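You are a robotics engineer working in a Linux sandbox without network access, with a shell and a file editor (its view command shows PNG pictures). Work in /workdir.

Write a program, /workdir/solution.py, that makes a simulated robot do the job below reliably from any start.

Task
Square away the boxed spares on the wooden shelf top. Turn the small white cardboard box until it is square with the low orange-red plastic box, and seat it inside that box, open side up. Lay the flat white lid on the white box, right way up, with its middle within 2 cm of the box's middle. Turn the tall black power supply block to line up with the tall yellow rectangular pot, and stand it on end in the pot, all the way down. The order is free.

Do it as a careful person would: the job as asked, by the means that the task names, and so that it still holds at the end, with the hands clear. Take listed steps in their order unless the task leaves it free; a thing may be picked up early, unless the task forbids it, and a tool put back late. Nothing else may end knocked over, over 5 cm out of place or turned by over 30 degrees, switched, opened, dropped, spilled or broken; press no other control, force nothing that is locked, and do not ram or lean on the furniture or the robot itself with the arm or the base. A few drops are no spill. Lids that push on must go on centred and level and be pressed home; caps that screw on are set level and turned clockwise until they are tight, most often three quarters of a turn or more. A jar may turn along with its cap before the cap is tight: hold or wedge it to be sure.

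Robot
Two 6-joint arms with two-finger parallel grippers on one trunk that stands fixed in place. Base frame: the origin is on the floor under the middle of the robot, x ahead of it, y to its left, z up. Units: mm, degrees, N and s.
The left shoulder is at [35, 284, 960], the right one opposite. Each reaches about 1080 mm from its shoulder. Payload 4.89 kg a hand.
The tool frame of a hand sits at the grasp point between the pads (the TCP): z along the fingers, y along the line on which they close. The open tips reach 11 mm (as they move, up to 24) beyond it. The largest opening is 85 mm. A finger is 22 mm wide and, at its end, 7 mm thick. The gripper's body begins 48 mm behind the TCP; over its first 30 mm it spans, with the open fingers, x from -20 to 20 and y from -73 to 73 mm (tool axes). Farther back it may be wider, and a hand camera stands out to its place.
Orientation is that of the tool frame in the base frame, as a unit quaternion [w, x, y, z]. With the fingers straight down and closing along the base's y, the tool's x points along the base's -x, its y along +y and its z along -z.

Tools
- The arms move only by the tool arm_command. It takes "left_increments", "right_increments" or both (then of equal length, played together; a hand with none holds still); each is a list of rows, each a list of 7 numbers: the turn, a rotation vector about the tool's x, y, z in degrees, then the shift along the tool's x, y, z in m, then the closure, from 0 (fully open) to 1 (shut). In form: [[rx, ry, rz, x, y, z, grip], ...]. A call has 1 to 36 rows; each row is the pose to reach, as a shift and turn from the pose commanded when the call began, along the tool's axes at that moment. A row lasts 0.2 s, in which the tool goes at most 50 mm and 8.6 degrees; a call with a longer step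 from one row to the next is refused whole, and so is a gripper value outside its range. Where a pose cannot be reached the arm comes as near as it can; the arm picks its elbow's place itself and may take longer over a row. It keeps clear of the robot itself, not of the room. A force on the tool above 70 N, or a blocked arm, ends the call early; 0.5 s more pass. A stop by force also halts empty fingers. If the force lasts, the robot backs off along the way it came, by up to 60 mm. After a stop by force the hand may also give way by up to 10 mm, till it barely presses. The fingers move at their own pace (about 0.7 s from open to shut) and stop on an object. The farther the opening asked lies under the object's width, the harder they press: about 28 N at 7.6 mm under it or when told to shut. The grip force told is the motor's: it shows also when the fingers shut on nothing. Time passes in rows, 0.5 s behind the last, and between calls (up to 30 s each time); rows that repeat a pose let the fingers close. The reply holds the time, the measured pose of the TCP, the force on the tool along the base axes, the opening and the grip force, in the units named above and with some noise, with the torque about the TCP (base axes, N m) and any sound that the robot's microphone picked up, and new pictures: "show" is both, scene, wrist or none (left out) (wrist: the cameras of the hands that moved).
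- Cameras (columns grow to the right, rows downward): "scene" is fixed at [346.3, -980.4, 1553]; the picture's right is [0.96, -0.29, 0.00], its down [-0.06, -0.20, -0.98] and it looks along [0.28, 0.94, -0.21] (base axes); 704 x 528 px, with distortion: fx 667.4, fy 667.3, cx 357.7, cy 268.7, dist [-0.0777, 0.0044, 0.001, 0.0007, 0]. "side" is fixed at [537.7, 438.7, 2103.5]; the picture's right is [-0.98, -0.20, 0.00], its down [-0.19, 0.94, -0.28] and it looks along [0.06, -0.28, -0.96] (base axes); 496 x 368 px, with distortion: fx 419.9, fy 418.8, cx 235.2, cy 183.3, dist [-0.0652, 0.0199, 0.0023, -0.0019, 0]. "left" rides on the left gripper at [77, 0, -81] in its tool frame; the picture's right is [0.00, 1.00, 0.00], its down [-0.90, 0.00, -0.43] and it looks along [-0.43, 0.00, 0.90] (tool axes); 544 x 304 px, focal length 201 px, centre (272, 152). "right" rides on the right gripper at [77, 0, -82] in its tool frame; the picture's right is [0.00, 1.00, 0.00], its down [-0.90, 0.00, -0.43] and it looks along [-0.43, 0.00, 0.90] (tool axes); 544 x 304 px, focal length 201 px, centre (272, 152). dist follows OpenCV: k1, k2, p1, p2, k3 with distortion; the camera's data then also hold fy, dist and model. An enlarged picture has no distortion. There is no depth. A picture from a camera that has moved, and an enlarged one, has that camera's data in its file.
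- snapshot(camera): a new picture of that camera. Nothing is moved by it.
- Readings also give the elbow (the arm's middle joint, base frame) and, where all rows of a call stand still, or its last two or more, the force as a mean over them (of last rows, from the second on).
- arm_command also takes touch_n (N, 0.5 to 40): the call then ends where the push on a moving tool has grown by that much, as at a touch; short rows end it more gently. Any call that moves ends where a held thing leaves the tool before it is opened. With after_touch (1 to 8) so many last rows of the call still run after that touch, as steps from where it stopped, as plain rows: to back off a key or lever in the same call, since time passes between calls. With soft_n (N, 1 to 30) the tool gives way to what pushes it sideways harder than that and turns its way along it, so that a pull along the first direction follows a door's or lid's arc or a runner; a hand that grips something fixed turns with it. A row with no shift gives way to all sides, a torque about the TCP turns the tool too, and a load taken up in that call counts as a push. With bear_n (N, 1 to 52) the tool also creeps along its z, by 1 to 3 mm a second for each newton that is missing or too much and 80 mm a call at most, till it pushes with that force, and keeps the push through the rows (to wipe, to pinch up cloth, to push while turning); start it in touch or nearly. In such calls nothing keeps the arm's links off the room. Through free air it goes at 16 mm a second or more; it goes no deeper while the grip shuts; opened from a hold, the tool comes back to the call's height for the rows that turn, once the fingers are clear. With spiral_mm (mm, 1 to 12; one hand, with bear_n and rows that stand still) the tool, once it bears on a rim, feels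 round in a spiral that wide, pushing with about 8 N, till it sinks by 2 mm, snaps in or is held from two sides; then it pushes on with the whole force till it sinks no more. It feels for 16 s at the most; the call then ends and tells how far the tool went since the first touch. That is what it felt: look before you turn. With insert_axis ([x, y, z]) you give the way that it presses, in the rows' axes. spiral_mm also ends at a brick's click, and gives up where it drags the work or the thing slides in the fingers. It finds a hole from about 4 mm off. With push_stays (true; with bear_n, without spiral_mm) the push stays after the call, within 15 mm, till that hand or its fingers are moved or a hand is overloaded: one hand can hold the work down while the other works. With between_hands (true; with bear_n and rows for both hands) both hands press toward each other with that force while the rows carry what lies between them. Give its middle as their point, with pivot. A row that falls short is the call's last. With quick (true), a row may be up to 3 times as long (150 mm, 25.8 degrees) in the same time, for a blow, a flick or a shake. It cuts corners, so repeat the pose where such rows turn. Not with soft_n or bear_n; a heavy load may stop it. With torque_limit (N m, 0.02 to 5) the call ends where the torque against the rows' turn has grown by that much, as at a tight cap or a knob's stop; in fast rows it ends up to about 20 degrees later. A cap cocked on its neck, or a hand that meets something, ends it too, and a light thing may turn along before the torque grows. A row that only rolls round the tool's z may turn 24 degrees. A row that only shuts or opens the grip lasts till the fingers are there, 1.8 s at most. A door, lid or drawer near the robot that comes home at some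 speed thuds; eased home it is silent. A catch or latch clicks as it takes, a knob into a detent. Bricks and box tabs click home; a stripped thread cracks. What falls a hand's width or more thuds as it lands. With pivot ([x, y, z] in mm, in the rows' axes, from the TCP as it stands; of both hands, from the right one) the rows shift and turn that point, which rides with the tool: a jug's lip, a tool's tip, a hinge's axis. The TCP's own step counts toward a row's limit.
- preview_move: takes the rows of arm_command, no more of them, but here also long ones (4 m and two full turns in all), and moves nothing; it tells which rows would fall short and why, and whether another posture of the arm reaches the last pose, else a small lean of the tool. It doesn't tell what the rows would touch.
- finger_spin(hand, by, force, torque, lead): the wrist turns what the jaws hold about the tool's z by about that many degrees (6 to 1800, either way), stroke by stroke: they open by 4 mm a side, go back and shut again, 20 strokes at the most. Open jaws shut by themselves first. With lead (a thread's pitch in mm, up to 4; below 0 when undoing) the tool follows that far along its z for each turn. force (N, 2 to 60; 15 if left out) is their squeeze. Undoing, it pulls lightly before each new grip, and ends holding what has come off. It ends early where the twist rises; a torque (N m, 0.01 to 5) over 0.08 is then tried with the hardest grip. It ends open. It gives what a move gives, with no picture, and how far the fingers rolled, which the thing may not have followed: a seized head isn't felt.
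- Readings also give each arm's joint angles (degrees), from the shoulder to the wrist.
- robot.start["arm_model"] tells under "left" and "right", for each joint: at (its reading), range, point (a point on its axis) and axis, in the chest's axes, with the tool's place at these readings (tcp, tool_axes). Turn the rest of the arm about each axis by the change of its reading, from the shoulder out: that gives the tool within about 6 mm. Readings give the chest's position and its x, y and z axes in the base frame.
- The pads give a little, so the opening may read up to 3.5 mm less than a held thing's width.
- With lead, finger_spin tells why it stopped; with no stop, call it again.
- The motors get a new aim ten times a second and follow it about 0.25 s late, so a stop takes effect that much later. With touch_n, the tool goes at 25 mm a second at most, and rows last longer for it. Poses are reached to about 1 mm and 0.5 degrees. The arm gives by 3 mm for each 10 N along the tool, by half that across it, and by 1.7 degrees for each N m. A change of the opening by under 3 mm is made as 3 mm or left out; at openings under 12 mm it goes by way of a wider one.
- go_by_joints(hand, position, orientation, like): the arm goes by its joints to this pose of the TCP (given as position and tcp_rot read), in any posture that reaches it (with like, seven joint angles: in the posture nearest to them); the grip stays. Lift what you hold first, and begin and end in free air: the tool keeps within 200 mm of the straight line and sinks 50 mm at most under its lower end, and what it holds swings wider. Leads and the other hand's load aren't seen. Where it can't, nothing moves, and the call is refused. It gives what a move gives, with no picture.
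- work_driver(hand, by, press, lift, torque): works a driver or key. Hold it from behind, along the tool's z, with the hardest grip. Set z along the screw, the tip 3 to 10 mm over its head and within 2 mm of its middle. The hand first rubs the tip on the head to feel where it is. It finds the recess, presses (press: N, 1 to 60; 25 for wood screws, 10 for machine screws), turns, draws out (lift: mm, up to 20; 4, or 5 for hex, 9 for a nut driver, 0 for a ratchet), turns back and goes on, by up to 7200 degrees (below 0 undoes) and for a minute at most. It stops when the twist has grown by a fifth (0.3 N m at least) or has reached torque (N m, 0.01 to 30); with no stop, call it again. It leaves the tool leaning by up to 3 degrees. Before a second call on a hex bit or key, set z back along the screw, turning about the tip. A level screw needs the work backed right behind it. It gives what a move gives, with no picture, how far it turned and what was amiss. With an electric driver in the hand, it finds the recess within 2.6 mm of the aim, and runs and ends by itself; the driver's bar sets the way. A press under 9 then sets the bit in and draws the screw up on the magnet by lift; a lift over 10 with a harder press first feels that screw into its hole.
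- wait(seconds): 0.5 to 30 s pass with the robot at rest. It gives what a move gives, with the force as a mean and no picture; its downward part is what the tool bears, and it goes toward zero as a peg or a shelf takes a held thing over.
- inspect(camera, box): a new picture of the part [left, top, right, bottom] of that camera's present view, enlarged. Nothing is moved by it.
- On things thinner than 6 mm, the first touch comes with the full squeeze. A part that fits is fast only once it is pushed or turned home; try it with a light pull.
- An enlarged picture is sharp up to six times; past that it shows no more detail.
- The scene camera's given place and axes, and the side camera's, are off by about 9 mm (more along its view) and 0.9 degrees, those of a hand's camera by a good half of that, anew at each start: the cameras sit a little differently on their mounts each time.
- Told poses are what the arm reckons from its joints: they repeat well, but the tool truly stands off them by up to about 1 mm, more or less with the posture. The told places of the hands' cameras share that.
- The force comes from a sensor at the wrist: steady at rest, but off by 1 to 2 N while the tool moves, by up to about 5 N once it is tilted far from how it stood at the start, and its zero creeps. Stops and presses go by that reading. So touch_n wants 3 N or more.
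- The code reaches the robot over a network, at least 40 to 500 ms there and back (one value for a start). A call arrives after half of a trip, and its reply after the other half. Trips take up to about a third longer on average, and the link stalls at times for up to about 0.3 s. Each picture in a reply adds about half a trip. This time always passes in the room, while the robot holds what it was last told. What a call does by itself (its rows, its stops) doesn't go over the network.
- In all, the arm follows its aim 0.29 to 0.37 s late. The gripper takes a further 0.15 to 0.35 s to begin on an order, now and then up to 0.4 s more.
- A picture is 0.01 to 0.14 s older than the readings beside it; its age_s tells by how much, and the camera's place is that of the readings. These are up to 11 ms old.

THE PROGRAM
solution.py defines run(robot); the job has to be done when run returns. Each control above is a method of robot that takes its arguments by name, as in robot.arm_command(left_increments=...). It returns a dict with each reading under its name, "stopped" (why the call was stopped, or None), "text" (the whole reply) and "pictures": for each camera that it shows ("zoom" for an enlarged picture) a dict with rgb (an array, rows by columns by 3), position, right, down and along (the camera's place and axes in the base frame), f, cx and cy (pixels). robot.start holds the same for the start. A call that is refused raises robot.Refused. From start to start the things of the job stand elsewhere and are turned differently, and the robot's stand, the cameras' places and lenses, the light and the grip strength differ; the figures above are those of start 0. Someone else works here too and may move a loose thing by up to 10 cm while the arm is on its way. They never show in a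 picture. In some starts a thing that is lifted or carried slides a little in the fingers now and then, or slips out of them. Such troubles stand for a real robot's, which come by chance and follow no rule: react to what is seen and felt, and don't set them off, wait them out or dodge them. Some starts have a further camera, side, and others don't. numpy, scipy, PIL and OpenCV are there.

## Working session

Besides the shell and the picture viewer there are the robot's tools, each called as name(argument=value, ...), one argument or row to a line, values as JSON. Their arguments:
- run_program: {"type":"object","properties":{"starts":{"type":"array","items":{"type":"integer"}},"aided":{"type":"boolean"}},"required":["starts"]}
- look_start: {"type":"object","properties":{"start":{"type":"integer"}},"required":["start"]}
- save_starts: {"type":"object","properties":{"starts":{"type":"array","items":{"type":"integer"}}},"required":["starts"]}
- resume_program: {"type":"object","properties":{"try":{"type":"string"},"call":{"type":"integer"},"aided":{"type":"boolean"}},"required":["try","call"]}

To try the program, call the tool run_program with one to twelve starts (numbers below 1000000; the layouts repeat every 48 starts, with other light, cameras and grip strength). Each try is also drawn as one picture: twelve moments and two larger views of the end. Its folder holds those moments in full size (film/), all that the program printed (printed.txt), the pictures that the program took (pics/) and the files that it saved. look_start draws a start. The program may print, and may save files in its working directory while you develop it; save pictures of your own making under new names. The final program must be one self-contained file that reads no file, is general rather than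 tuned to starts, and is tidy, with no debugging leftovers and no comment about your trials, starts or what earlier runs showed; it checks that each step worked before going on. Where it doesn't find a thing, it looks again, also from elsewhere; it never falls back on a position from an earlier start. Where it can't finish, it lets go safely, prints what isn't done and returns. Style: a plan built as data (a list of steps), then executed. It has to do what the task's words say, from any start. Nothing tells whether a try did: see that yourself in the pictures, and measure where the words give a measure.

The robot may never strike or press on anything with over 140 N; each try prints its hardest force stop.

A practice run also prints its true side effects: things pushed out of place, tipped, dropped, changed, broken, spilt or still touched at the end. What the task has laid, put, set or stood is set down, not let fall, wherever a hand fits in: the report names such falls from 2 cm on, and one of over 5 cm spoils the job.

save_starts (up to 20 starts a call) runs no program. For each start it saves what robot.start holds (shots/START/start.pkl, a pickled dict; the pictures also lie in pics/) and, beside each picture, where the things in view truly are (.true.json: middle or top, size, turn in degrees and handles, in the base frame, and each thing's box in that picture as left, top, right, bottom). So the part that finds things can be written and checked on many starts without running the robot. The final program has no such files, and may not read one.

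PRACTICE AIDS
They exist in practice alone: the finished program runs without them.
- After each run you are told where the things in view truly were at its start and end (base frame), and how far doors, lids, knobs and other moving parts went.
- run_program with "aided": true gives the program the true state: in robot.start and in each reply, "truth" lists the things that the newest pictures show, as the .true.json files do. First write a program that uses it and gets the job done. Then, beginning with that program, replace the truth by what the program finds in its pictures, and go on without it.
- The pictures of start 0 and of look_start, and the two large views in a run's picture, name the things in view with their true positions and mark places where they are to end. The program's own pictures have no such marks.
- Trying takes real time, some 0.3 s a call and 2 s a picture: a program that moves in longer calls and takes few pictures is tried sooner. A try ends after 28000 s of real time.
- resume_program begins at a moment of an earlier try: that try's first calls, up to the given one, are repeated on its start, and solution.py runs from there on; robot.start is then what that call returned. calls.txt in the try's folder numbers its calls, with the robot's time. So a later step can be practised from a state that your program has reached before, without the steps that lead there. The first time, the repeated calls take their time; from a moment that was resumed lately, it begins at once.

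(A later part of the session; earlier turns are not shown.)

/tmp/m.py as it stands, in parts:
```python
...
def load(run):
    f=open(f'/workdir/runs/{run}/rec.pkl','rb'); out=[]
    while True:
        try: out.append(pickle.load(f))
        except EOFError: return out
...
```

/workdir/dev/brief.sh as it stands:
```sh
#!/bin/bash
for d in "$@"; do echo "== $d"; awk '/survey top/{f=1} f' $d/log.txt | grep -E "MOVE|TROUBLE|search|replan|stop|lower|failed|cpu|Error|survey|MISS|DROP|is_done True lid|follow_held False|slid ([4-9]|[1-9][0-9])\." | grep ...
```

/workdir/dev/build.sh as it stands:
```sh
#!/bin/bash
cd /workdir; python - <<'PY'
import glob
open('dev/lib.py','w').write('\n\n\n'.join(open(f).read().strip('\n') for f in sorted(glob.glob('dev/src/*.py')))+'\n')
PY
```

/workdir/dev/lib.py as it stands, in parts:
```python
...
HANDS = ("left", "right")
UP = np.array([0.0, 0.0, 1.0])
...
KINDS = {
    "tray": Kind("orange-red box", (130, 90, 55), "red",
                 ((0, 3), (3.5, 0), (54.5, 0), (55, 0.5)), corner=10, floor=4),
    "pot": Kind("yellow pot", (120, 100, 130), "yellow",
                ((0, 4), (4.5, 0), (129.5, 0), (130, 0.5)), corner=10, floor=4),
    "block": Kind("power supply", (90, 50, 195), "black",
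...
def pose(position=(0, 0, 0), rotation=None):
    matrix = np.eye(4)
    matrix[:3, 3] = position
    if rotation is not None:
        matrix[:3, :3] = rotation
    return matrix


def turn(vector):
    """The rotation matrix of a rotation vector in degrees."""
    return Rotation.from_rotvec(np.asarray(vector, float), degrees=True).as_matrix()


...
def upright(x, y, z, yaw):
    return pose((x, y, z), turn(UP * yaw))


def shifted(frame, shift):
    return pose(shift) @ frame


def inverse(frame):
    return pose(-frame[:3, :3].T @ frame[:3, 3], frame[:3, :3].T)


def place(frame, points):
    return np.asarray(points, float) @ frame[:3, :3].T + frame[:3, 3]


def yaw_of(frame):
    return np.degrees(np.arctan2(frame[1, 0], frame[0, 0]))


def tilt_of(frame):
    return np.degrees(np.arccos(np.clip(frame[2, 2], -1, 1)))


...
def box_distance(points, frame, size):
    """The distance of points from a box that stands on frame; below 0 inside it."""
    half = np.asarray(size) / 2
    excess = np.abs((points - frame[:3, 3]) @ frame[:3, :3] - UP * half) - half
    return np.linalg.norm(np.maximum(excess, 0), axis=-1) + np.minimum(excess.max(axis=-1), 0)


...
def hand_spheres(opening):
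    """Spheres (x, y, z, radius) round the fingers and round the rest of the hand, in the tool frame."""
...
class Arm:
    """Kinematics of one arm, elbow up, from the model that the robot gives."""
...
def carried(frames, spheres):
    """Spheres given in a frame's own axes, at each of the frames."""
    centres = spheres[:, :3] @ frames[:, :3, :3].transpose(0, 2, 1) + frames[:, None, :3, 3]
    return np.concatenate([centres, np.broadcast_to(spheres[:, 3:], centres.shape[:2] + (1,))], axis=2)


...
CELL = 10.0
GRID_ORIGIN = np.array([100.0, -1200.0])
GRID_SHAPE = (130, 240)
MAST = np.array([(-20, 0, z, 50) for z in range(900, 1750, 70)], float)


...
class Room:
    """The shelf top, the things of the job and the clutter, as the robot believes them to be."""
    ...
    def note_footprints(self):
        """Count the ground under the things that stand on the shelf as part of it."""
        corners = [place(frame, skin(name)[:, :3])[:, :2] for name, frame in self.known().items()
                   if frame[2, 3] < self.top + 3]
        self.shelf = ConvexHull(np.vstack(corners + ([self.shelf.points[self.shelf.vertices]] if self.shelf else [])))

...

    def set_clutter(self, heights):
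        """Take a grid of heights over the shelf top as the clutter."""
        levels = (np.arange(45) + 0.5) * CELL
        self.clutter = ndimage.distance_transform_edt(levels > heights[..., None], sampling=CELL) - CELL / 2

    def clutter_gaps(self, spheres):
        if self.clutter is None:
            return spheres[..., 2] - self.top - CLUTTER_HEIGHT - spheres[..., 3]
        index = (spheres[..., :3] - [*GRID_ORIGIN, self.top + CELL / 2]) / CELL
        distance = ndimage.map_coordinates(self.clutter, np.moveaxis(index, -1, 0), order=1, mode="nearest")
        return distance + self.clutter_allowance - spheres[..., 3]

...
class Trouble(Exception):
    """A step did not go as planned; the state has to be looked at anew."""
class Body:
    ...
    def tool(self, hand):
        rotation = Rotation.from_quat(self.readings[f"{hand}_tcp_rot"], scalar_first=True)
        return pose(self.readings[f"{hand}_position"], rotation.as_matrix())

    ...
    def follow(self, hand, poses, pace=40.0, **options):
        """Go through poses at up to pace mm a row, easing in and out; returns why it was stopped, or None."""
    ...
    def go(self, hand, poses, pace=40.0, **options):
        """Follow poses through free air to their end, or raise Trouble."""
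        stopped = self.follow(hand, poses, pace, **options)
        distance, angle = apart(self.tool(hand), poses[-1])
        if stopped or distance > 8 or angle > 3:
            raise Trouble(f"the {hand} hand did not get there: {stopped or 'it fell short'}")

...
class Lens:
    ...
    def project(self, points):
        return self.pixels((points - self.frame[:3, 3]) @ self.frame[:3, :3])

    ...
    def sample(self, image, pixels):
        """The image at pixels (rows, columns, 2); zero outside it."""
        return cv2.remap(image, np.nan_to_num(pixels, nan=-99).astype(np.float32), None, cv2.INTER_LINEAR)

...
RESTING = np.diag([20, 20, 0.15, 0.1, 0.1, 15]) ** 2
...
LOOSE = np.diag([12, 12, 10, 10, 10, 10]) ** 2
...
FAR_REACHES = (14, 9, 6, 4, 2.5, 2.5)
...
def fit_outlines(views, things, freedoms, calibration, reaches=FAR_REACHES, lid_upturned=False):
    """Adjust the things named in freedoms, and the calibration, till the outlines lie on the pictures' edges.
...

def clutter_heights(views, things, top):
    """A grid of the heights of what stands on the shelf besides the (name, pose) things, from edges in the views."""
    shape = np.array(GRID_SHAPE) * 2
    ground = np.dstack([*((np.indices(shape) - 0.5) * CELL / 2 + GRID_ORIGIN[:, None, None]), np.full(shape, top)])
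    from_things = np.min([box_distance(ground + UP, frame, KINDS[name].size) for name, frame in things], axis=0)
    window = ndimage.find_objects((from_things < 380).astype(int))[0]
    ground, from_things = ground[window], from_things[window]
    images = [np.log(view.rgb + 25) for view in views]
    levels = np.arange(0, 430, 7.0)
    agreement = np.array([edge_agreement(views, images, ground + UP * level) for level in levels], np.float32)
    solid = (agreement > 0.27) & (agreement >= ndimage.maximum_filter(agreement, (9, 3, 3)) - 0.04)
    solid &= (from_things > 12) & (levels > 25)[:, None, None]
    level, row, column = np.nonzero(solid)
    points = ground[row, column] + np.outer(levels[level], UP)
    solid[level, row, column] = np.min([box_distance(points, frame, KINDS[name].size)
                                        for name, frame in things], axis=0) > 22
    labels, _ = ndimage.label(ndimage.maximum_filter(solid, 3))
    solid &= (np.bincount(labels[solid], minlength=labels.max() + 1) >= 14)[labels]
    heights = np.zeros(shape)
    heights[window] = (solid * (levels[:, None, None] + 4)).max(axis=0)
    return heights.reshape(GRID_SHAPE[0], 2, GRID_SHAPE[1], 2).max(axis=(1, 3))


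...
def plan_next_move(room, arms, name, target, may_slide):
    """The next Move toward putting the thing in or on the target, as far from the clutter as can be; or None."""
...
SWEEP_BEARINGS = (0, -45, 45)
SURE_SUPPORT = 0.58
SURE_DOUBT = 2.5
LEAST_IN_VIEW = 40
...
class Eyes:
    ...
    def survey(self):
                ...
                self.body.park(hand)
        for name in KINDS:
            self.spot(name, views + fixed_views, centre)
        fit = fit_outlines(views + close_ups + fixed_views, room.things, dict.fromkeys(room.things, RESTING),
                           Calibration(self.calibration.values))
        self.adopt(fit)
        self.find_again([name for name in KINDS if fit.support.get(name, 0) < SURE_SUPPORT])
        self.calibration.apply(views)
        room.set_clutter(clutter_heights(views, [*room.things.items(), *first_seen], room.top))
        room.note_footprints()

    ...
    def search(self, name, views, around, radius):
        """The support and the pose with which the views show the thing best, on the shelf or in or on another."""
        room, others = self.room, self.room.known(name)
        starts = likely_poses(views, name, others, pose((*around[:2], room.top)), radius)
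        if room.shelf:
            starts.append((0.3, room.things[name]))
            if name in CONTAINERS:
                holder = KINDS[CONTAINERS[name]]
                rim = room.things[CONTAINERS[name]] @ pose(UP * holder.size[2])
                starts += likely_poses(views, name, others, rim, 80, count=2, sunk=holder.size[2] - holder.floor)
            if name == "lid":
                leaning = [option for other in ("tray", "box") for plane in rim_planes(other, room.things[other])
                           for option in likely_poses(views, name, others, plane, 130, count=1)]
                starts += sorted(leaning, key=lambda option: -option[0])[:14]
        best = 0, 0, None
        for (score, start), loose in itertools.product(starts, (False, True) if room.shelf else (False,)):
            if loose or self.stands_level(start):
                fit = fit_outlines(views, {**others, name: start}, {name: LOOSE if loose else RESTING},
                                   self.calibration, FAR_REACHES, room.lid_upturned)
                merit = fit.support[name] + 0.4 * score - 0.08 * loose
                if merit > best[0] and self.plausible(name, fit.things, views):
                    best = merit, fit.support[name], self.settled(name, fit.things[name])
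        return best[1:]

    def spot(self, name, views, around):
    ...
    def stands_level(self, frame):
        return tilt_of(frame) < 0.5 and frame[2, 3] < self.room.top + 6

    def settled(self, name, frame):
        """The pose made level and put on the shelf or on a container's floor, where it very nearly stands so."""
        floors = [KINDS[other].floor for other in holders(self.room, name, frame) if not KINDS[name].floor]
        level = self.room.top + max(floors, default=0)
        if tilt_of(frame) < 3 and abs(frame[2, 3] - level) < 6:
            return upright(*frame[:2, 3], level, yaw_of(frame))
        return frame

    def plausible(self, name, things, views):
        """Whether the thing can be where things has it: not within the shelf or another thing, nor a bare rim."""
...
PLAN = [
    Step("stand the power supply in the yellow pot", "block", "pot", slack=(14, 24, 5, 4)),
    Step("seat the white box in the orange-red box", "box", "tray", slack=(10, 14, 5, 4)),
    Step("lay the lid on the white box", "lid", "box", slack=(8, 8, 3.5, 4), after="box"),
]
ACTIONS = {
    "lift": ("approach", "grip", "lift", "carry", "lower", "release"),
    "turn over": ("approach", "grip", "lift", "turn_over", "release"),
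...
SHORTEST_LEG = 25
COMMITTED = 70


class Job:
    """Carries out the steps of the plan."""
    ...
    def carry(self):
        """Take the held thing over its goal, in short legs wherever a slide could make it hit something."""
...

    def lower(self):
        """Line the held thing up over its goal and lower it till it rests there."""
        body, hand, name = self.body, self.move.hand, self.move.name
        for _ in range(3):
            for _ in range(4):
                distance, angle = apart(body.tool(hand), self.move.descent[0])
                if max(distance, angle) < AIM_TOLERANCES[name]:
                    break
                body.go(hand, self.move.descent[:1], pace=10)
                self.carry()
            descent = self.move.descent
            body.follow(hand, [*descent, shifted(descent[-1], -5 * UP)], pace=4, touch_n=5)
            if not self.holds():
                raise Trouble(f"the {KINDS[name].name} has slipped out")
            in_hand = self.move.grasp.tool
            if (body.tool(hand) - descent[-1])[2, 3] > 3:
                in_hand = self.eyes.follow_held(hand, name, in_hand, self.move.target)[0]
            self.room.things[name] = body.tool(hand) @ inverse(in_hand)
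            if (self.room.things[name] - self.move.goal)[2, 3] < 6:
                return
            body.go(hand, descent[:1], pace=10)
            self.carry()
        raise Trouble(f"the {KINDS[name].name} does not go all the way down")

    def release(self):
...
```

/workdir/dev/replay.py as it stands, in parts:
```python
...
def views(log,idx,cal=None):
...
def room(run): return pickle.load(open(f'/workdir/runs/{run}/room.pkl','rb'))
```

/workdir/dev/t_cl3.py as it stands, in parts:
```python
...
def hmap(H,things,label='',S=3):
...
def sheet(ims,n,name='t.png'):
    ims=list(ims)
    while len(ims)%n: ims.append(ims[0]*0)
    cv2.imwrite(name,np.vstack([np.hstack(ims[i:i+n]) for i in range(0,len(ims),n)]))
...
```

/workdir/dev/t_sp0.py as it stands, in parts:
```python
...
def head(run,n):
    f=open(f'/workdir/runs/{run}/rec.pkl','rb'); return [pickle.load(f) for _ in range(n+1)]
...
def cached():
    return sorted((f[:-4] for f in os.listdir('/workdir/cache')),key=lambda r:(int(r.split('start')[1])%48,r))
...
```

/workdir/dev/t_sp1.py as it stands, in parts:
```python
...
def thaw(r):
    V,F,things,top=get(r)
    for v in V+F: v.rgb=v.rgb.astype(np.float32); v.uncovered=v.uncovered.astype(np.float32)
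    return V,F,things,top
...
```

```bash
cd /workdir && cat > /tmp/e.py <<'EOF'
import glob
files={f:open(f).read() for f in sorted(glob.glob('/workdir/dev/src/*.py'))}
def rep(a,b):
    hits=[f for f,s in files.items() if a in s]
    assert len(hits)==1 and files[hits[0]].count(a)==1,(a,hits)
    files[hits[0]]=files[hits[0]].replace(a,b)
def save():
    for f,s in files.items(): open(f,'w').write(s)
EOF
cat > /tmp/e1.py <<'EOF'
exec(open('/tmp/e.py').read())
files['/workdir/dev/src/57_clutter.py']='''# ---------------------------------------------------------------- mapping the clutter

MAP_REACH = 380
SPOOL_RADIUS = 100
SPOOL_WIDTH = 60
RIM_STEP = 4.0
LEAST_RIM_SCORE = 0.05


def edge_volume(views, ground):
    """How plainly the views show an edge at each point (level, row, column) of a grid over the ground."""
    images = []
    for view in views:
        slopes = np.linalg.norm(np.dstack(np.gradient(np.log(view.rgb + 25), axis=(0, 1))), axis=-1)
        edges = slopes / (slopes + 0.03)
        images.append(np.dstack([(edges - cv2.GaussianBlur(edges, (0, 0), 4)) * view.uncovered, view.uncovered]))
    layers = []
    for level in np.arange(0, 2 * SPOOL_RADIUS + 3 * RIM_STEP, RIM_STEP):
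        total = sum(view.sample(image, view.project(ground + UP * level)) for view, image in zip(views, images))
        layers.append(total[..., 0] / (total[..., 1] + 2))
    return np.array(layers)


def find_spools(views, things, top):
    """The spool that stands on its rims and the stack of lying ones, as cylinders (frame, length) where they show."""
    places = np.array([frame[:2, 3] for frame in things.values()])
    axes = map(np.arange, places.min(axis=0) - MAP_REACH, places.max(axis=0) + MAP_REACH, (RIM_STEP, RIM_STEP))
    ground = np.dstack(np.meshgrid(*axes, top, indexing="ij"))
    border = int((SPOOL_RADIUS + SPOOL_WIDTH) / RIM_STEP)
    volume = np.pad(edge_volume(views, ground), ((0, 0), (border, border), (border, border)))
    layers = np.lib.stride_tricks.sliding_window_view(volume, ground.shape[:2], axis=(1, 2))
    circle = turn(np.outer(range(0, 360, 5), UP)) @ (SPOOL_RADIUS, 0, 0)
    on_rims = pose((0, SPOOL_WIDTH / 2, SPOOL_RADIUS), turn((90, 0, 0)))
    standing = [(upright(0, 0, 0, yaw) @ on_rims, SPOOL_WIDTH) for yaw in range(0, 180, 3)]
    stacks = [(np.eye(4), height) for height in np.arange(SPOOL_WIDTH, 2 * SPOOL_RADIUS + 1, RIM_STEP)]
    found = []
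    for shapes in (standing, stacks):
        scores = []
        for frame, length in shapes:
            rims = place(frame, np.vstack([circle, circle + UP * length]))
            cells = np.round(rims[rims[:, 2] > 22] / RIM_STEP).astype(int)
            scores.append(sum(layers[z, border + x, border + y] for x, y, z in cells) / len(cells))
        shape, row, column = np.unravel_index(np.argmax(scores), np.shape(scores))
        if scores[shape][row, column] > LEAST_RIM_SCORE:
            found.append((shifted(shapes[shape][0], ground[row, column]), shapes[shape][1]))
    return found


def spool_distance(points, spools):
    """The distance of points from the nearest of the spools; below 0 inside it."""
    distance = np.full(points.shape[:-1], np.inf)
    for frame, length in spools:
        x, y, z = np.moveaxis(place(inverse(frame), points), -1, 0)
        excess = np.stack([np.hypot(x, y) - SPOOL_RADIUS, np.abs(z - length / 2) - length / 2], axis=-1)
        distance = np.minimum(distance, signed_length(excess) - RIM_STEP / 2)
    return distance


def clutter_distances(views, things, top):
    """For each cell of a grid over the shelf top, its distance from all but the (name, pose) things of the job."""
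    spools = find_spools(views, dict(things), top)
    cells = np.moveaxis(np.indices((*GRID_SHAPE, GRID_LEVELS)), 0, -1) * CELL + (*GRID_ORIGIN, top + CELL / 2)
    free = cells[..., 2] > top + clutter_heights(views, things, spools, top)[..., None]
    return np.minimum(ndimage.distance_transform_edt(free, sampling=CELL) - CELL / 2, spool_distance(cells, spools))


'''+files['/workdir/dev/src/57_clutter.py']
rep('''def clutter_heights(views, things, top):
    """A grid of the heights of what stands on the shelf besides the (name, pose) things, from edges in the views."""
''','''def clutter_heights(views, things, spools, top):
    """A grid of the heights of what stands on the shelf besides the things and spools, from edges in the views."""
''')
rep('(from_things < 380)','(from_things < MAP_REACH)')
rep('''    solid[level, row, column] = np.min([box_distance(points, frame, KINDS[name].size)
                                        for name, frame in things], axis=0) > 22
''','''    from_known = [box_distance(points, frame, KINDS[name].size) for name, frame in things]
    solid[level, row, column] = np.min([*from_known, spool_distance(points, spools)], axis=0) > 22
''')
rep('''    excess = np.abs((points - frame[:3, 3]) @ frame[:3, :3] - UP * half) - half
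    return np.linalg.norm(np.maximum(excess, 0), axis=-1) + np.minimum(excess.max(axis=-1), 0)
''','''    return signed_length(np.abs((points - frame[:3, 3]) @ frame[:3, :3] - UP * half) - half)


def signed_length(excess):
    """The distance from a solid, from how far a point lies beyond it in each direction."""
    return np.linalg.norm(np.maximum(excess, 0), axis=-1) + np.minimum(excess.max(axis=-1), 0)
''')
rep('''GRID_SHAPE = (130, 240)
''','''GRID_SHAPE = (130, 240)
GRID_LEVELS = 45
''')
rep('''    def set_clutter(self, heights):
        """Take a grid of heights over the shelf top as the clutter."""
        levels = (np.arange(45) + 0.5) * CELL
        self.clutter = ndimage.distance_transform_edt(levels > heights[..., None], sampling=CELL) - CELL / 2

''','')
rep('''        room.set_clutter(clutter_heights(views, [*room.things.items(), *first_seen], room.top))
''','''        room.clutter = clutter_distances(views, [*room.things.items(), *first_seen], room.top)
''')
rep('''        if room.shelf:
            starts.append((0.3, room.things[name]))
''','''        if name in room.things:
            starts.append((0.3, room.things[name]))
        if room.shelf:
''')
rep('''        best = 0, 0, None
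        for (score, start), loose in itertools.product(starts, (False, True) if room.shelf else (False,)):
            if loose or self.stands_level(start):
                fit = fit_outlines(views, {**others, name: start}, {name: LOOSE if loose else RESTING},
                                   self.calibration, FAR_REACHES, room.lid_upturned)
                merit = fit.support[name] + 0.4 * score - 0.08 * loose
                if merit > best[0] and self.plausible(name, fit.things, views):
                    best = merit, fit.support[name], self.settled(name, fit.things[name])
        return best[1:]
''','''
        def best_of(tries):
            """The fit that has most merit, with its start's score and whether it was free to tilt; or None."""
            fits = [(fit_outlines(views, {**others, name: start}, {name: LOOSE if loose else RESTING},
                                  self.calibration, FAR_REACHES, room.lid_upturned), score, loose)
                    for (score, start), loose in tries if loose or self.stands_level(start)]
            fits.sort(key=lambda option: 0.08 * option[2] - 0.4 * option[1] - option[0].support[name])
            return next((option for option in fits if self.plausible(name, option[0].things, views)), None)

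        best = best_of(itertools.product(starts, (False, True) if room.shelf else (False,)))
        if best is None:
            return 0, None
        fit, score, loose = best
        turned = [(score, fit.things[name] @ upright(0, 0, 0, yaw)) for yaw in (0, -SEARCH_SWING, SEARCH_SWING)]
        fit = (best_of(itertools.product(turned, [loose])) or best)[0]
        return fit.support[name], self.settled(name, fit.things[name])
''')
rep('''SURE_SUPPORT = 0.58
''','''SEARCH_SWING = 14
SURE_SUPPORT = 0.58
''')
rep('''    def lower(self):
        """Line the held thing up over its goal and lower it till it rests there."""
        body, hand, name = self.body, self.move.hand, self.move.name
        for _ in range(3):
''','''    def lower(self):
        """Line the held thing up over its goal and lower it till it rests there."""
        body, hand, name = self.body, self.move.hand, self.move.name
        for sidestep in SIDESTEPS:
''')
rep('''            descent = self.move.descent
            body.follow(hand, [*descent, shifted(descent[-1], -5 * UP)], pace=4, touch_n=5)
''','''            descent = shifted(self.move.descent, sidestep * self.move.goal[:3, 1])
            body.follow(hand, [*descent, shifted(descent[-1], -5 * UP)], pace=4, touch_n=5)
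''')
rep('''            if (body.tool(hand) - descent[-1])[2, 3] > 3:
''','''            if self.move.target == "box" or (body.tool(hand) - descent[-1])[2, 3] > 3:
''')
rep('''            body.go(hand, descent[:1], pace=10)
            self.carry()
        raise Trouble(f"the {KINDS[name].name} does not go all the way down")
''','''            body.go(hand, self.move.descent[:1], pace=10)
            self.carry()
        raise Trouble(f"the {KINDS[name].name} does not go all the way down")

    def ease_in(self):
        """A lid tilts where one end of its plug has caught on the rim; shift it toward its low end."""
        move, frame = self.move, self.room.things[self.move.name]
        if move.target == "box" and tilt_of(frame) > CAUGHT_TILT:
            downhill = frame[:3, 2] * (1, 1, 0) / np.linalg.norm(frame[:2, 2])
            raised = shifted(self.body.tool(move.hand), 1.5 * UP)
            self.body.go(move.hand, [raised, shifted(raised, 2.5 * downhill)], pace=2)
''')
rep('''"carry", "lower", "release"),''','''"carry", "lower", "ease_in", "release"),''')
rep('''COMMITTED = 70
''','''COMMITTED = 70
SIDESTEPS = (0, 1, -1, 0)
CAUGHT_TILT = 1.8
''')
save()
EOF
python /tmp/e1.py && dev/build.sh && python dev/lint.py dev/lib.py && cd dev && cat > t_sp3.py <<'EOF'
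from t_sp1 import *
import resource
ims=[]
for r in (sys.argv[1:] or cached()):
    V,F,things,top=thaw(r); t0=time.time()
    of=find_spools; got=[]
    import lib
    lib.find_spools=lambda *a:got.extend(of(*a)) or got
    C=clutter_distances(V,list(things.items()),top); lib.find_spools=of
    print(r,[(place(f,UP*l/2).round().tolist(),round(yaw_of(f)),float(l)) for f,l in got],round(time.time()-t0,1),flush=True)
    H=((C<=0)*np.arange(1,46)).max(axis=2)*10
    ims.append(hmap(H,things,r)); pickle.dump(C.astype(np.float16),open(f'/tmp/cl_{r}.pkl','wb'))
sheet(ims,7); print(resource.getrusage(0).ru_maxrss//1024)
EOF
time python t_sp3.py
```

```text
unused top run
undefined set()
long []
027_start48 [([833.0, 482.0, 1200.0], 30, 60.0), ([921.0, 306.0, 1194.0], 0, 188.0)] 9.7
033_start0 [([834.0, 483.0, 1201.0], 30, 60.0), ([922.0, 307.0, 1195.0], 0, 188.0)] 8.3
035_start96 [([834.0, 481.0, 1199.0], 30, 60.0), ([922.0, 305.0, 1193.0], 0, 188.0)] 8.3
027_start49 [([834.0, 410.0, 1201.0], 30, 60.0), ([922.0, 234.0, 1195.0], 0, 188.0)] 9.2
033_start1 [([833.0, 410.0, 1200.0], 30, 60.0), ([921.0, 234.0, 1194.0], 0, 188.0)] 9.1
035_start97 [([836.0, 410.0, 1199.0], 30, 60.0), ([924.0, 234.0, 1193.0], 0, 188.0)] 8.5
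020_start2 [([832.0, 413.0, 1200.0], 30, 60.0), ([920.0, 237.0, 1194.0], 0, 188.0)] 7.6
020_start50 [([833.0, 412.0, 1200.0], 30, 60.0), ([929.0, 236.0, 1192.0], 0, 184.0)] 8.8
024_start3 [([835.0, 409.0, 1200.0], 30, 60.0), ([923.0, 233.0, 1194.0], 0, 188.0)] 8.5
027_start51 [([834.0, 409.0, 1200.0], 30, 60.0), ([922.0, 233.0, 1194.0], 0, 188.0)] 8.3
027_start52 [([875.0, 376.0, 1200.0], 30, 60.0), ([959.0, 196.0, 1194.0], 0, 188.0)] 9.5
020_start53 [([834.0, 410.0, 1200.0], 30, 60.0), ([922.0, 234.0, 1194.0], 0, 188.0)] 8.0
027_start54 [([832.0, 409.0, 1200.0], 30, 60.0), ([920.0, 233.0, 1194.0], 0, 188.0)] 8.1
024_start7 [([868.0, 375.0, 1200.0], 30, 60.0), ([956.0, 199.0, 1194.0], 0, 188.0)] 7.8
027_start55 [([869.0, 374.0, 1200.0], 30, 60.0), ([957.0, 198.0, 1194.0], 0, 188.0)] 8.3
027_start56 [([869.0, 375.0, 1200.0], 30, 60.0), ([953.0, 195.0, 1194.0], 0, 188.0)] 9.3
028_start57 [([831.0, 409.0, 1199.0], 30, 60.0), ([919.0, 233.0, 1193.0], 0, 188.0)] 8.2
033_start9 [([836.0, 412.0, 1200.0], 30, 60.0), ([920.0, 232.0, 1194.0], 0, 188.0)] 7.7
028_start58 [([835.0, 341.0, 1199.0], 30, 60.0), ([923.0, 165.0, 1193.0], 0, 188.0)] 7.6
020_start59 [([830.0, -351.0, 1200.0], 165, 60.0), ([774.0, -539.0, 1192.0], 0, 184.0)] 5.4
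028_start60 [([831.0, -350.0, 1201.0], 165, 60.0), ([771.0, -538.0, 1193.0], 0, 184.0)] 7.4
033_start12 [([833.0, -348.0, 1200.0], 165, 60.0), ([769.0, -536.0, 1194.0], 0, 188.0)] 6.4
020_start61 [([803.0, 445.0, 1200.0], 30, 60.0), ([891.0, 269.0, 1194.0], 0, 188.0)] 9.1
024_start14 [([869.0, 445.0, 1200.0], 30, 60.0), ([957.0, 269.0, 1194.0], 0, 188.0)] 7.8
028_start62 [([869.0, 444.0, 1201.0], 30, 60.0), ([957.0, 268.0, 1195.0], 0, 188.0)] 7.6
028_start63 [([836.0, 410.0, 1201.0], 30, 60.0), ([920.0, 234.0, 1195.0], 0, 188.0)] 8.4
028_start64 [([836.0, 412.0, 1200.0], 30, 60.0), ([920.0, 232.0, 1194.0], 0, 188.0)] 7.6
028_start65 [([835.0, 413.0, 1200.0], 30, 60.0), ([927.0, 237.0, 1192.0], 0, 184.0)] 7.6
017_start18 [([833.0, 483.0, 1200.0], 30, 60.0), ([921.0, 303.0, 1194.0], 0, 188.0)] 8.2
020_start66 [([833.0, 483.0, 1200.0], 30, 60.0), ([921.0, 303.0, 1194.0], 0, 188.0)] 7.9
028_start67 [([798.0, 445.0, 1199.0], 30, 60.0), ([890.0, 269.0, 1191.0], 0, 184.0)] 7.8
020_start68 [([833.0, 484.0, 1200.0], 30, 60.0), ([921.0, 304.0, 1194.0], 0, 188.0)] 8.5
024_start20 [([834.0, 478.0, 1200.0], 30, 60.0), ([926.0, 306.0, 1192.0], 0, 184.0)] 8.6
029_start69 [([801.0, 445.0, 1200.0], 30, 60.0), ([885.0, 269.0, 1194.0], 0, 188.0)] 8.7
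029_start70 [([799.0, 445.0, 1199.0], 30, 60.0), ([887.0, 269.0, 1193.0], 0, 188.0)] 8.0
029_start71 [([835.0, 410.0, 1200.0], 30, 60.0), ([927.0, 238.0, 1192.0], 0, 184.0)] 8.2
029_start72 [([870.0, 374.0, 1200.0], 30, 60.0), ([958.0, 198.0, 1194.0], 0, 188.0)] 8.2
029_start73 [([869.0, 374.0, 1200.0], 30, 60.0), ([957.0, 198.0, 1194.0], 0, 188.0)] 7.9
029_start74 [([870.0, 447.0, 1200.0], 30, 60.0), ([958.0, 267.0, 1194.0], 0, 188.0)] 7.4
017_start27 [([834.0, 267.0, 1200.0], 30, 60.0), ([922.0, 91.0, 1194.0], 0, 188.0)] 7.6
029_start75 [([834.0, 268.0, 1201.0], 30, 60.0), ([922.0, 92.0, 1195.0], 0, 188.0)] 9.0
018_start28 [([904.0, 269.0, 1199.0], 30, 60.0), ([996.0, 93.0, 1191.0], 0, 184.0)] 9.2
029_start76 [([905.0, 270.0, 1200.0], 30, 60.0), ([993.0, 94.0, 1194.0], 0, 188.0)] 8.9
018_start29 [([836.0, 412.0, 1200.0], 30, 60.0), ([924.0, 236.0, 1194.0], 0, 188.0)] 8.3
034_start77 [([836.0, 409.0, 1200.0], 30, 60.0), ([928.0, 233.0, 1192.0], 0, 184.0)] 8.0
021_start30 [([1083.0, 101.0, 1200.0], 165, 60.0), ([1019.0, -87.0, 1194.0], 0, 188.0)] 7.8
035_start78 [([1082.0, 100.0, 1200.0], 165, 60.0), ([1014.0, -88.0, 1194.0], 0, 188.0)] 7.6
035_start79 [([828.0, -347.0, 1201.0], 165, 60.0), ([764.0, -535.0, 1195.0], 0, 188.0)] 7.3
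024_start32 [([833.0, -352.0, 1200.0], 165, 60.0), ([773.0, -540.0, 1192.0], 0, 184.0)] 5.6
035_start80 [([834.0, -354.0, 1200.0], 165, 60.0), ([774.0, -542.0, 1192.0], 0, 184.0)] 5.5
018_start33 [([833.0, 410.0, 1200.0], 30, 60.0), ([921.0, 234.0, 1194.0], 0, 188.0)] 7.7
035_start81 [([835.0, 409.0, 1200.0], 30, 60.0), ([923.0, 233.0, 1194.0], 0, 188.0)] 8.1
018_start34 [([834.0, 412.0, 1200.0], 30, 60.0), ([926.0, 236.0, 1192.0], 0, 184.0)] 8.8
035_start82 [([835.0, 413.0, 1200.0], 30, 60.0), ([927.0, 237.0, 1192.0], 0, 184.0)] 9.6
018_start35 [([833.0, 409.0, 1200.0], 30, 60.0), ([921.0, 233.0, 1194.0], 0, 188.0)] 9.4
035_start83 [([834.0, 410.0, 1200.0], 30, 60.0), ([922.0, 234.0, 1194.0], 0, 188.0)] 9.4
415
real	7m38.149s
user	7m25.975s
sys	0m8.260s
```

View /workdir/dev/t.png

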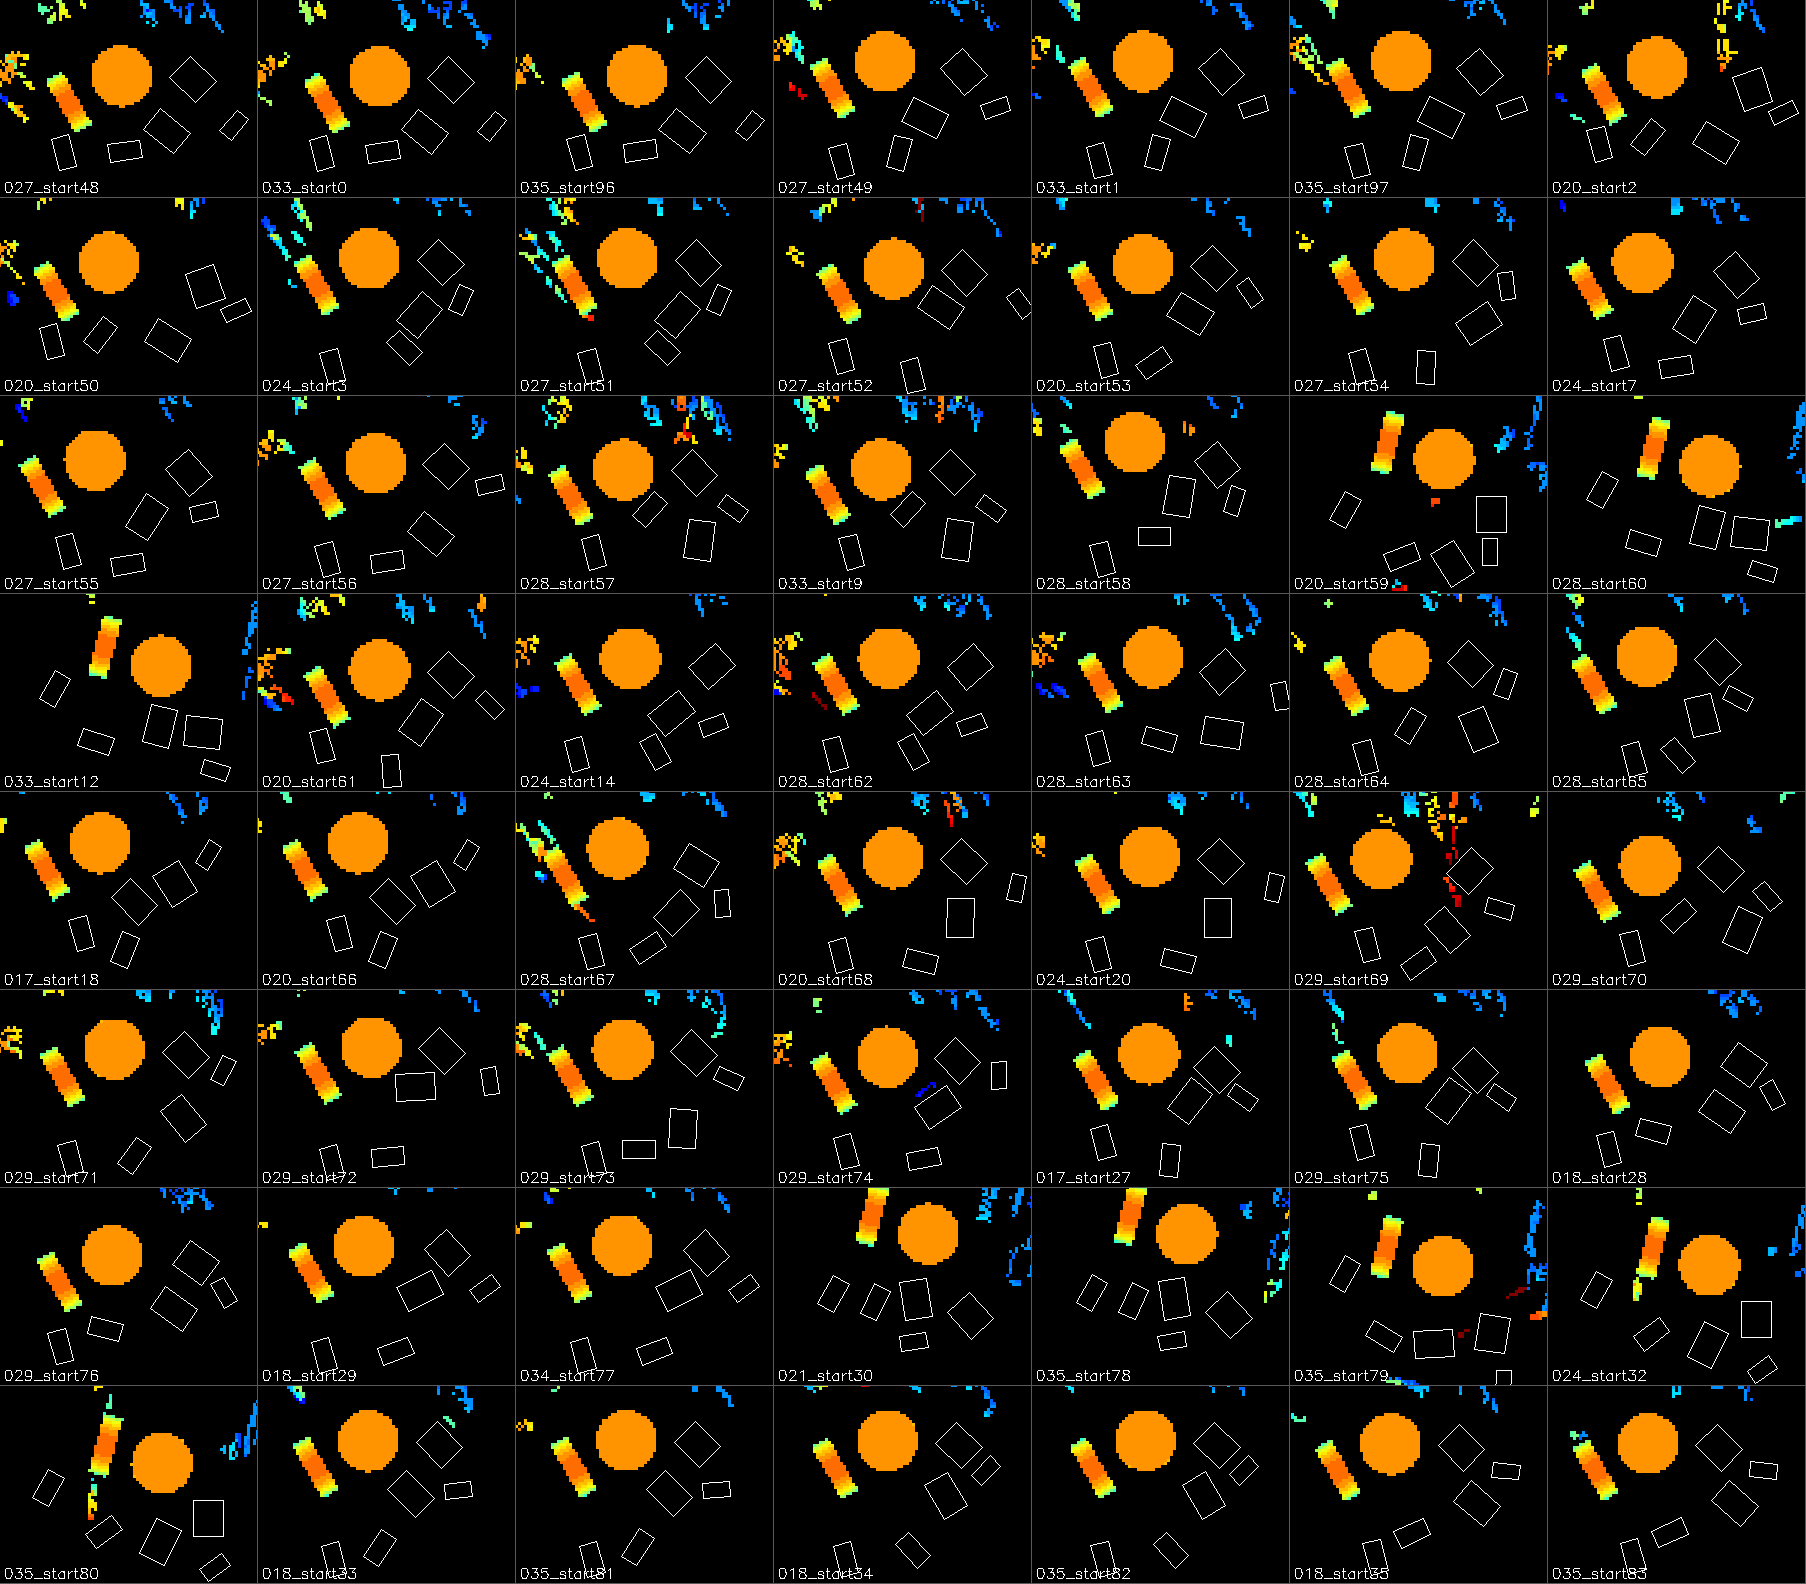

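```bash
cd /workdir/dev && cat t_plan.py | head -50; cat > t_plan2.py <<'EOF'
from t_sp1 import *
from t_plan import desc
import lib
rs=sys.argv[1:] if not sys.argv[1].isdigit() else cached()[int(sys.argv[1])::2]
for r in rs:
    things,old,top,cal=room(r); st=head(r,0)[0][2]; arms={h:Arm(st,h) for h in HANDS}
    R=Room(); R.things=dict(things); R.top=top; R.clutter=pickle.load(open(f'/tmp/cl_{r}.pkl','rb')).astype(float); R.note_footprints(); o=[]; t0=time.time()
    for step in PLAN:
        for k in range(4):
            m=plan_next_move(R,arms,step.thing,step.target,True)
            if m is None: o.append(f'{step.thing} NONE!!!'); break
            o.append(f"{m.style[0] if m.style!='lift' else ''}{step.thing}{'' if m.target else '*'} {m.hand[0]} c{m.cost:.1f}"+(f' ALLOW{R.clutter_allowance}' if R.clutter_allowance else ''))
            R.things[m.name]=m.goal
            if m.target: break
    print(r,' | '.join(o),round(time.time()-t0),flush=True)
EOF
(OMP_NUM_THREADS=1 python t_plan2.py 0 > /tmp/p0.txt 2>&1 & OMP_NUM_THREADS=1 python t_plan2.py 1 > /tmp/p1.txt 2>&1; wait); cat /tmp/p0.txt /tmp/p1.txt
```

```text
from surv import *
import time
def desc(m,arms):
    if m is None: return 'NONE'
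    if m.descent is None: return f'{m.style} {m.hand} c{m.cost:.1f}'
    q=arms[m.hand].joints(np.vstack([m.approach,m.carry,m.descent])); G=m.grasp.tool
    t=np.degrees(np.arccos(-G[2,2]))*(1 if G[2,0]<0 else -1); hov=m.descent[0]@inverse(G)
    return f"{m.hand[0]} t{t:.0f} b{np.hypot(*G[:2,3]):.0f} z{G[2,3]:.0f} l{tilt_of(hov):.0f} h{hov[2,3]-m.goal[2,3]:.0f} e{q[:,2].min():.0f} c{m.cost:.1f}"
def setup(s):
    d,T=load(s)
    if s==11: T['pot']=upright(591,-695,1100,0)
    if s==0: T['pot']=upright(905,-5,1100,45)
    room=Room(); room.things=dict(T); H=np.zeros(GRID_SHAPE); H[-1,-1]=10; room.set_clutter(H); room.note_footprints()
    return d,room,{h:Arm(d,h) for h in HANDS}
if __name__=='__main__':
  for s in (map(int,sys.argv[1:]) if sys.argv[1:] else range(36)):
    d,room,arms=setup(s); o=f'{s:2d}'; t0=time.time()
    for n,tg in (('block','pot'),('box','tray'),('lid','box')):
        o+=' |'
        for i in range(3):
            m=plan_next_move(room,arms,n,tg,True); o+=' '+desc(m,arms)
            if m is None or m.target: break
            o+=f' [{apart(room.things[n],m.goal)[0]:.0f},{apart(room.things[n],m.goal)[1]:.0f}]=>'; room.things[n]=m.goal
        room.things[n]=seat(room,tg)
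    print(o,round(time.time()-t0,1),flush=True)
027_start48 block* l c1.1 | block r c7.7 | box l c1.4 | lid l c2.6 6
035_start96 block* l c1.1 | block r c7.7 | box l c1.4 | lid l c2.6 6
033_start1 block* l c4.5 | block r c7.8 | box r c1.6 | lid r c6.9 3
020_start2 block* l c4.2 | block r c7.0 | box l c2.6 | lid l c3.5 9
024_start3 block r c7.3 | box l c3.9 | lid l c2.3 3
027_start52 block r c7.5 | box r c4.4 | lid r c11.1 3
027_start54 block r c6.2 | box l c1.5 | lid l c2.6 5
027_start55 block* l c4.5 | block r c5.9 | box l c1.5 | lid l c2.4 7
028_start57 block r c6.5 | box l c5.2 | lid l c2.2 3
028_start58 block r c5.5 | box l c1.4 | lid l c2.5 4
028_start60 block r c1.9 | box r c1.6 | lid r c1.8 9
020_start61 block r c5.9 | box l c1.2 | lid l c2.4 6
028_start62 block l c9.2 | box l c1.5 | lid l c2.4 3
028_start64 block r c6.2 | box l c1.7 | lid l c2.8 2
017_start18 block r c16.0 | box l c1.1 | lid l c1.4 3
028_start67 block r c5.9 | box l c0.9 | lid l c1.7 5
024_start20 block r c7.8 | box l c1.3 | lid l c2.2 3
029_start70 block r c6.0 | box l c1.3 | lid l c2.3 3
029_start72 block r c7.5 | box l c5.6 ALLOW24 | lid* l c0.2 ALLOW16 | lid l c10.5 ALLOW16 106
029_start74 block r c9.3 | box l c1.5 | lid l c2.7 3
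029_start75 block r c5.9 | box l c1.7 | lid l c2.9 2
029_start76 block r c11.1 | box r c1.9 | lid r c3.5 3
034_start77 block* l c4.3 | block r c5.8 | box l c1.7 | lid l c3.0 5
035_start78 block r c2.6 | box l c1.8 | lid l c3.4 2
024_start32 block r c2.1 | box r c0.8 | lid r c2.5 11
018_start33 block r c9.4 | box l c1.8 | lid l c2.9 3
018_start34 block* l c7.8 | block r c8.5 | box r c1.6 | lid l c2.9 7
018_start35 block r c9.6 | box r c2.0 | lid r c2.7 2
033_start0 block* l c1.1 | block r c7.8 | box l c1.4 | lid l c2.6 6
027_start49 block* l c4.5 | block r c7.8 | box r c1.6 | lid r c7.0 3
035_start97 block* l c4.5 | block r c7.8 | box r c1.6 | lid r c6.9 3
020_start50 block* l c4.2 | block r c7.1 | box l c2.6 | lid l c3.5 9
027_start51 block r c7.3 | box l c3.7 | lid l c2.3 4
020_start53 block r c5.8 | box l c9.3 | lid r c5.1 4
024_start7 block* l c4.5 | block r c5.9 | box l c1.5 | lid l c2.4 6
027_start56 sblock* r c6.1 | block r c11.2 | box r c1.5 | lid l c5.7 4
033_start9 block r c6.5 | box l c5.2 | lid l c2.2 3
020_start59 block r c2.0 | box r c0.9 | lid r c4.5 8
033_start12 block r c1.9 | box r c1.5 | lid r c1.7 8
024_start14 block l c9.2 | box l c1.5 | lid l c2.4 3
028_start63 block* r c0.8 | block l c6.1 | box l c1.6 | lid l c2.8 5
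028_start65 block r c7.1 | box l c1.3 | lid l c2.1 4
020_start66 block r c16.2 | box l c1.1 | lid l c1.4 3
020_start68 block r c7.8 | box l c1.3 | lid l c2.2 3
029_start69 block* r c1.0 ALLOW24 | block l c12.1 ALLOW24 | box l c1.0 | lid l c1.5 113
029_start71 block r c7.3 | box l c1.8 | lid l c3.1 3
029_start73 block r c10.4 | box l c1.3 | lid l c2.2 3
017_start27 block r c5.8 | box l c1.7 | lid l c2.9 2
018_start28 block r c10.9 | box r c1.9 | lid r c3.4 3
018_start29 block* l c4.3 | block r c5.8 | box l c1.8 | lid l c3.0 5
021_start30 block r c2.6 | box l c1.9 | lid l c3.4 2
035_start79 block r c2.7 | box r c0.9 | lid r c2.1 7
035_start80 block r c2.1 | box r c6.8 | lid r c7.6 14
035_start81 block r c9.6 | box l c1.8 | lid l c2.9 2
035_start82 block* l c8.0 | block r c8.6 | box r c1.6 | lid l c2.9 6
035_start83 block r c9.7 | box r c2.1 | lid r c2.7 2
```

```bash
cd /workdir/dev && cat > t_gap.py <<'EOF'
from t_sp1 import *
from t_plan import desc
def executed_gaps(r,C,show=15):
    things,old,top,cal=room(r); R=Room(); R.top=top; R.clutter=C
    f=open(f'/workdir/runs/{r}/rec.pkl','rb'); st=pickle.load(f)[2]; arms={h:Arm(st,h) for h in HANDS}; cur=dict(st); i=0; out=[]
    while True:
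        try: n,k,o=pickle.load(f)
        except EOFError: break
        i+=1
        for h in HANDS:
            if h+'_increments' in k:
                T0=pose(cur[h+'_position'],Rotation.from_quat(cur[h+'_tcp_rot'],scalar_first=True).as_matrix())
                tools=np.array([T0@pose(np.array(x[3:6])*1000,turn(x[:3])) for x in k[h+'_increments']])
                sp=carried(tools,np.vstack(hand_spheres(max(cur[h+'_gripper_width'],o[h+'_gripper_width'])))); g=R.clutter_gaps(sp)
                if g.min()<show: out.append((i,h[0],round(g.min(),1),int(np.unravel_index(g.argmin(),g.shape)[1]),o[h+'_force']))
        cur.update(o)
    return out
if __name__=='__main__':
    for r in sys.argv[1:] or cached():
        o=executed_gaps(r,pickle.load(open(f'/tmp/cl_{r}.pkl','rb')).astype(float),5)
        if o: print(r,o if sys.argv[1:] else [x[:4] for x in sorted(o,key=lambda x:x[2])[:3]])
EOF
python t_gap.py 029_start72; python t_gap.py; W=200 ./brief.sh ../runs/029_start72; python -c "
from lib import *
print(list(enumerate(np.vstack(hand_spheres(75)).round().tolist())))"
```

```text
029_start72 [(174, 'l', np.float64(-5.6), 36, [-1.3, 0.3, 3.1]), (175, 'l', np.float64(-4.9), 36, [-1.0, 0.3, 2.0]), (177, 'l', np.float64(-5.1), 29, [-1.2, 0.3, 1.5]), (188, 'l', np.float64(1.5), 28, [-0.1, -0.4, 0.5]), (275, 'l', np.float64(0.0), 14, [-1.5, 0.1, 2.5]), (280, 'l', np.float64(-2.5), 14, [-1.6, 0.3, 2.2]), (285, 'l', np.float64(-3.5), 14, [-1.6, 0.5, 2.1]), (290, 'l', np.float64(-8.7), 36, [-1.4, 0.8, 3.2]), (291, 'l', np.float64(-7.0), 35, [-1.3, 0.6, 2.6]), (293, 'l', np.float64(-11.3), 14, [-1.7, 0.5, 2.4])]
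035_start96 [(233, 'l', np.float64(-17.6), 37)]
028_start57 [(129, 'l', np.float64(2.0), 22), (134, 'l', np.float64(2.1), 22), (135, 'l', np.float64(2.4), 22)]
020_start59 [(2, 'r', np.float64(-0.3), 0)]
029_start69 [(137, 'l', np.float64(-18.0), 33), (138, 'l', np.float64(-18.0), 32), (139, 'l', np.float64(-18.0), 33)]
029_start72 [(293, 'l', np.float64(-11.3), 14), (290, 'l', np.float64(-8.7), 36), (291, 'l', np.float64(-7.0), 35)]
035_start80 [(111, 'r', np.float64(3.5), 12), (115, 'r', np.float64(3.7), 12), (116, 'r', np.float64(4.4), 12)]
== ../runs/029_start72
#49 survey top 1100.4 t=106.6
MOVE lift block  tilt 0 pot r t85 b20 z164 l0 h154 e22 c7.6 allow 0
#111 lower [-0.   0.4  0.5]
MOVE lift box  tilt 0 tray l t50 b0 z78 l0 h79 e22 c4.6 allow 24
#174 lower [-0.3  0.4 -0.3]
MOVE lift lid  tilt 0 None l t0 b0 z21 l0 h22 e84 c0.2 allow 16
#232 lower [-0.8  0.2  0.9]
MOVE lift lid  tilt 0 box l t-55 b9 z22 l0 h36 e34 c11.5 allow 16
#290 lower [-0.5 -0.2  2.9]
#297 is_done True lid true [0. 0. 0.] y-1 t0 seen [0.2 0.5 0.2] t0.7
#309 is_done True lid true [0. 0. 0.] y-1 t0 seen [ 0.3  0.5 -0. ] t0.5
cpu 126 pics 216 rss 305
[(0, [-6.0, -42.0, 10.0, 5.0]), (1, [-6.0, -44.0, -1.0, 7.0]), (2, [-6.0, -44.0, -14.0, 8.0]), (3, [6.0, -42.0, 10.0, 5.0]), (4, [6.0, -44.0, -1.0, 7.0]), (5, [6.0, -44.0, -14.0, 8.0]), (6, [-6.0, 42.0, 10.0, 5.0]), (7, [-6.0, 44.0, -1.0, 7.0]), (8, [-6.0, 44.0, -14.0, 8.0]), (9, [6.0, 42.0, 10.0, 5.0]), (10, [6.0, 44.0, -1.0, 7.0]), (11, [6.0, 44.0, -14.0, 8.0]), (12, [-8.0, -54.0, -34.0, 12.0]), (13, [-8.0, -58.0, -60.0, 12.0]), (14, [-8.0, -52.0, -75.0, 12.0]), (15, [-8.0, -35.0, -82.0, 12.0]), (16, [-8.0, -28.0, -62.0, 12.0]), (17, [8.0, -54.0, -34.0, 12.0]), (18, [8.0, -58.0, -60.0, 12.0]), (19, [8.0, -52.0, -75.0, 12.0]), (20, [8.0, -35.0, -82.0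, 12.0]), (21, [8.0, -28.0, -62.0, 12.0]), (22, [-8.0, 54.0, -34.0, 12.0]), (23, [-8.0, 58.0, -60.0, 12.0]), (24, [-8.0, 52.0, -75.0, 12.0]), (25, [-8.0, 35.0, -82.0, 12.0]), (26, [-8.0, 28.0, -62.0, 12.0]), (27, [8.0, 54.0, -34.0, 12.0]), (28, [8.0, 58.0, -60.0, 12.0]), (29, [8.0, 52.0, -75.0, 12.0]), (30, [8.0, 35.0, -82.0, 12.0]), (31, [8.0, 28.0, -62.0, 12.0]), (32, [-8.0, 0.0, -61.0, 13.0]), (33, [8.0, 0.0, -61.0, 13.0]), (34, [0.0, 0.0, -105.0, 42.0]), (35, [0.0, 0.0, -135.0, 42.0]), (36, [0.0, 0.0, -170.0, 42.0]), (37, [-42.0, 0.0, -87.0, 19.0]), (38, [83.0, 0.0, -93.0, 20.0]), (39, [55.0, 0.0, -106.0, 12.0])]
```

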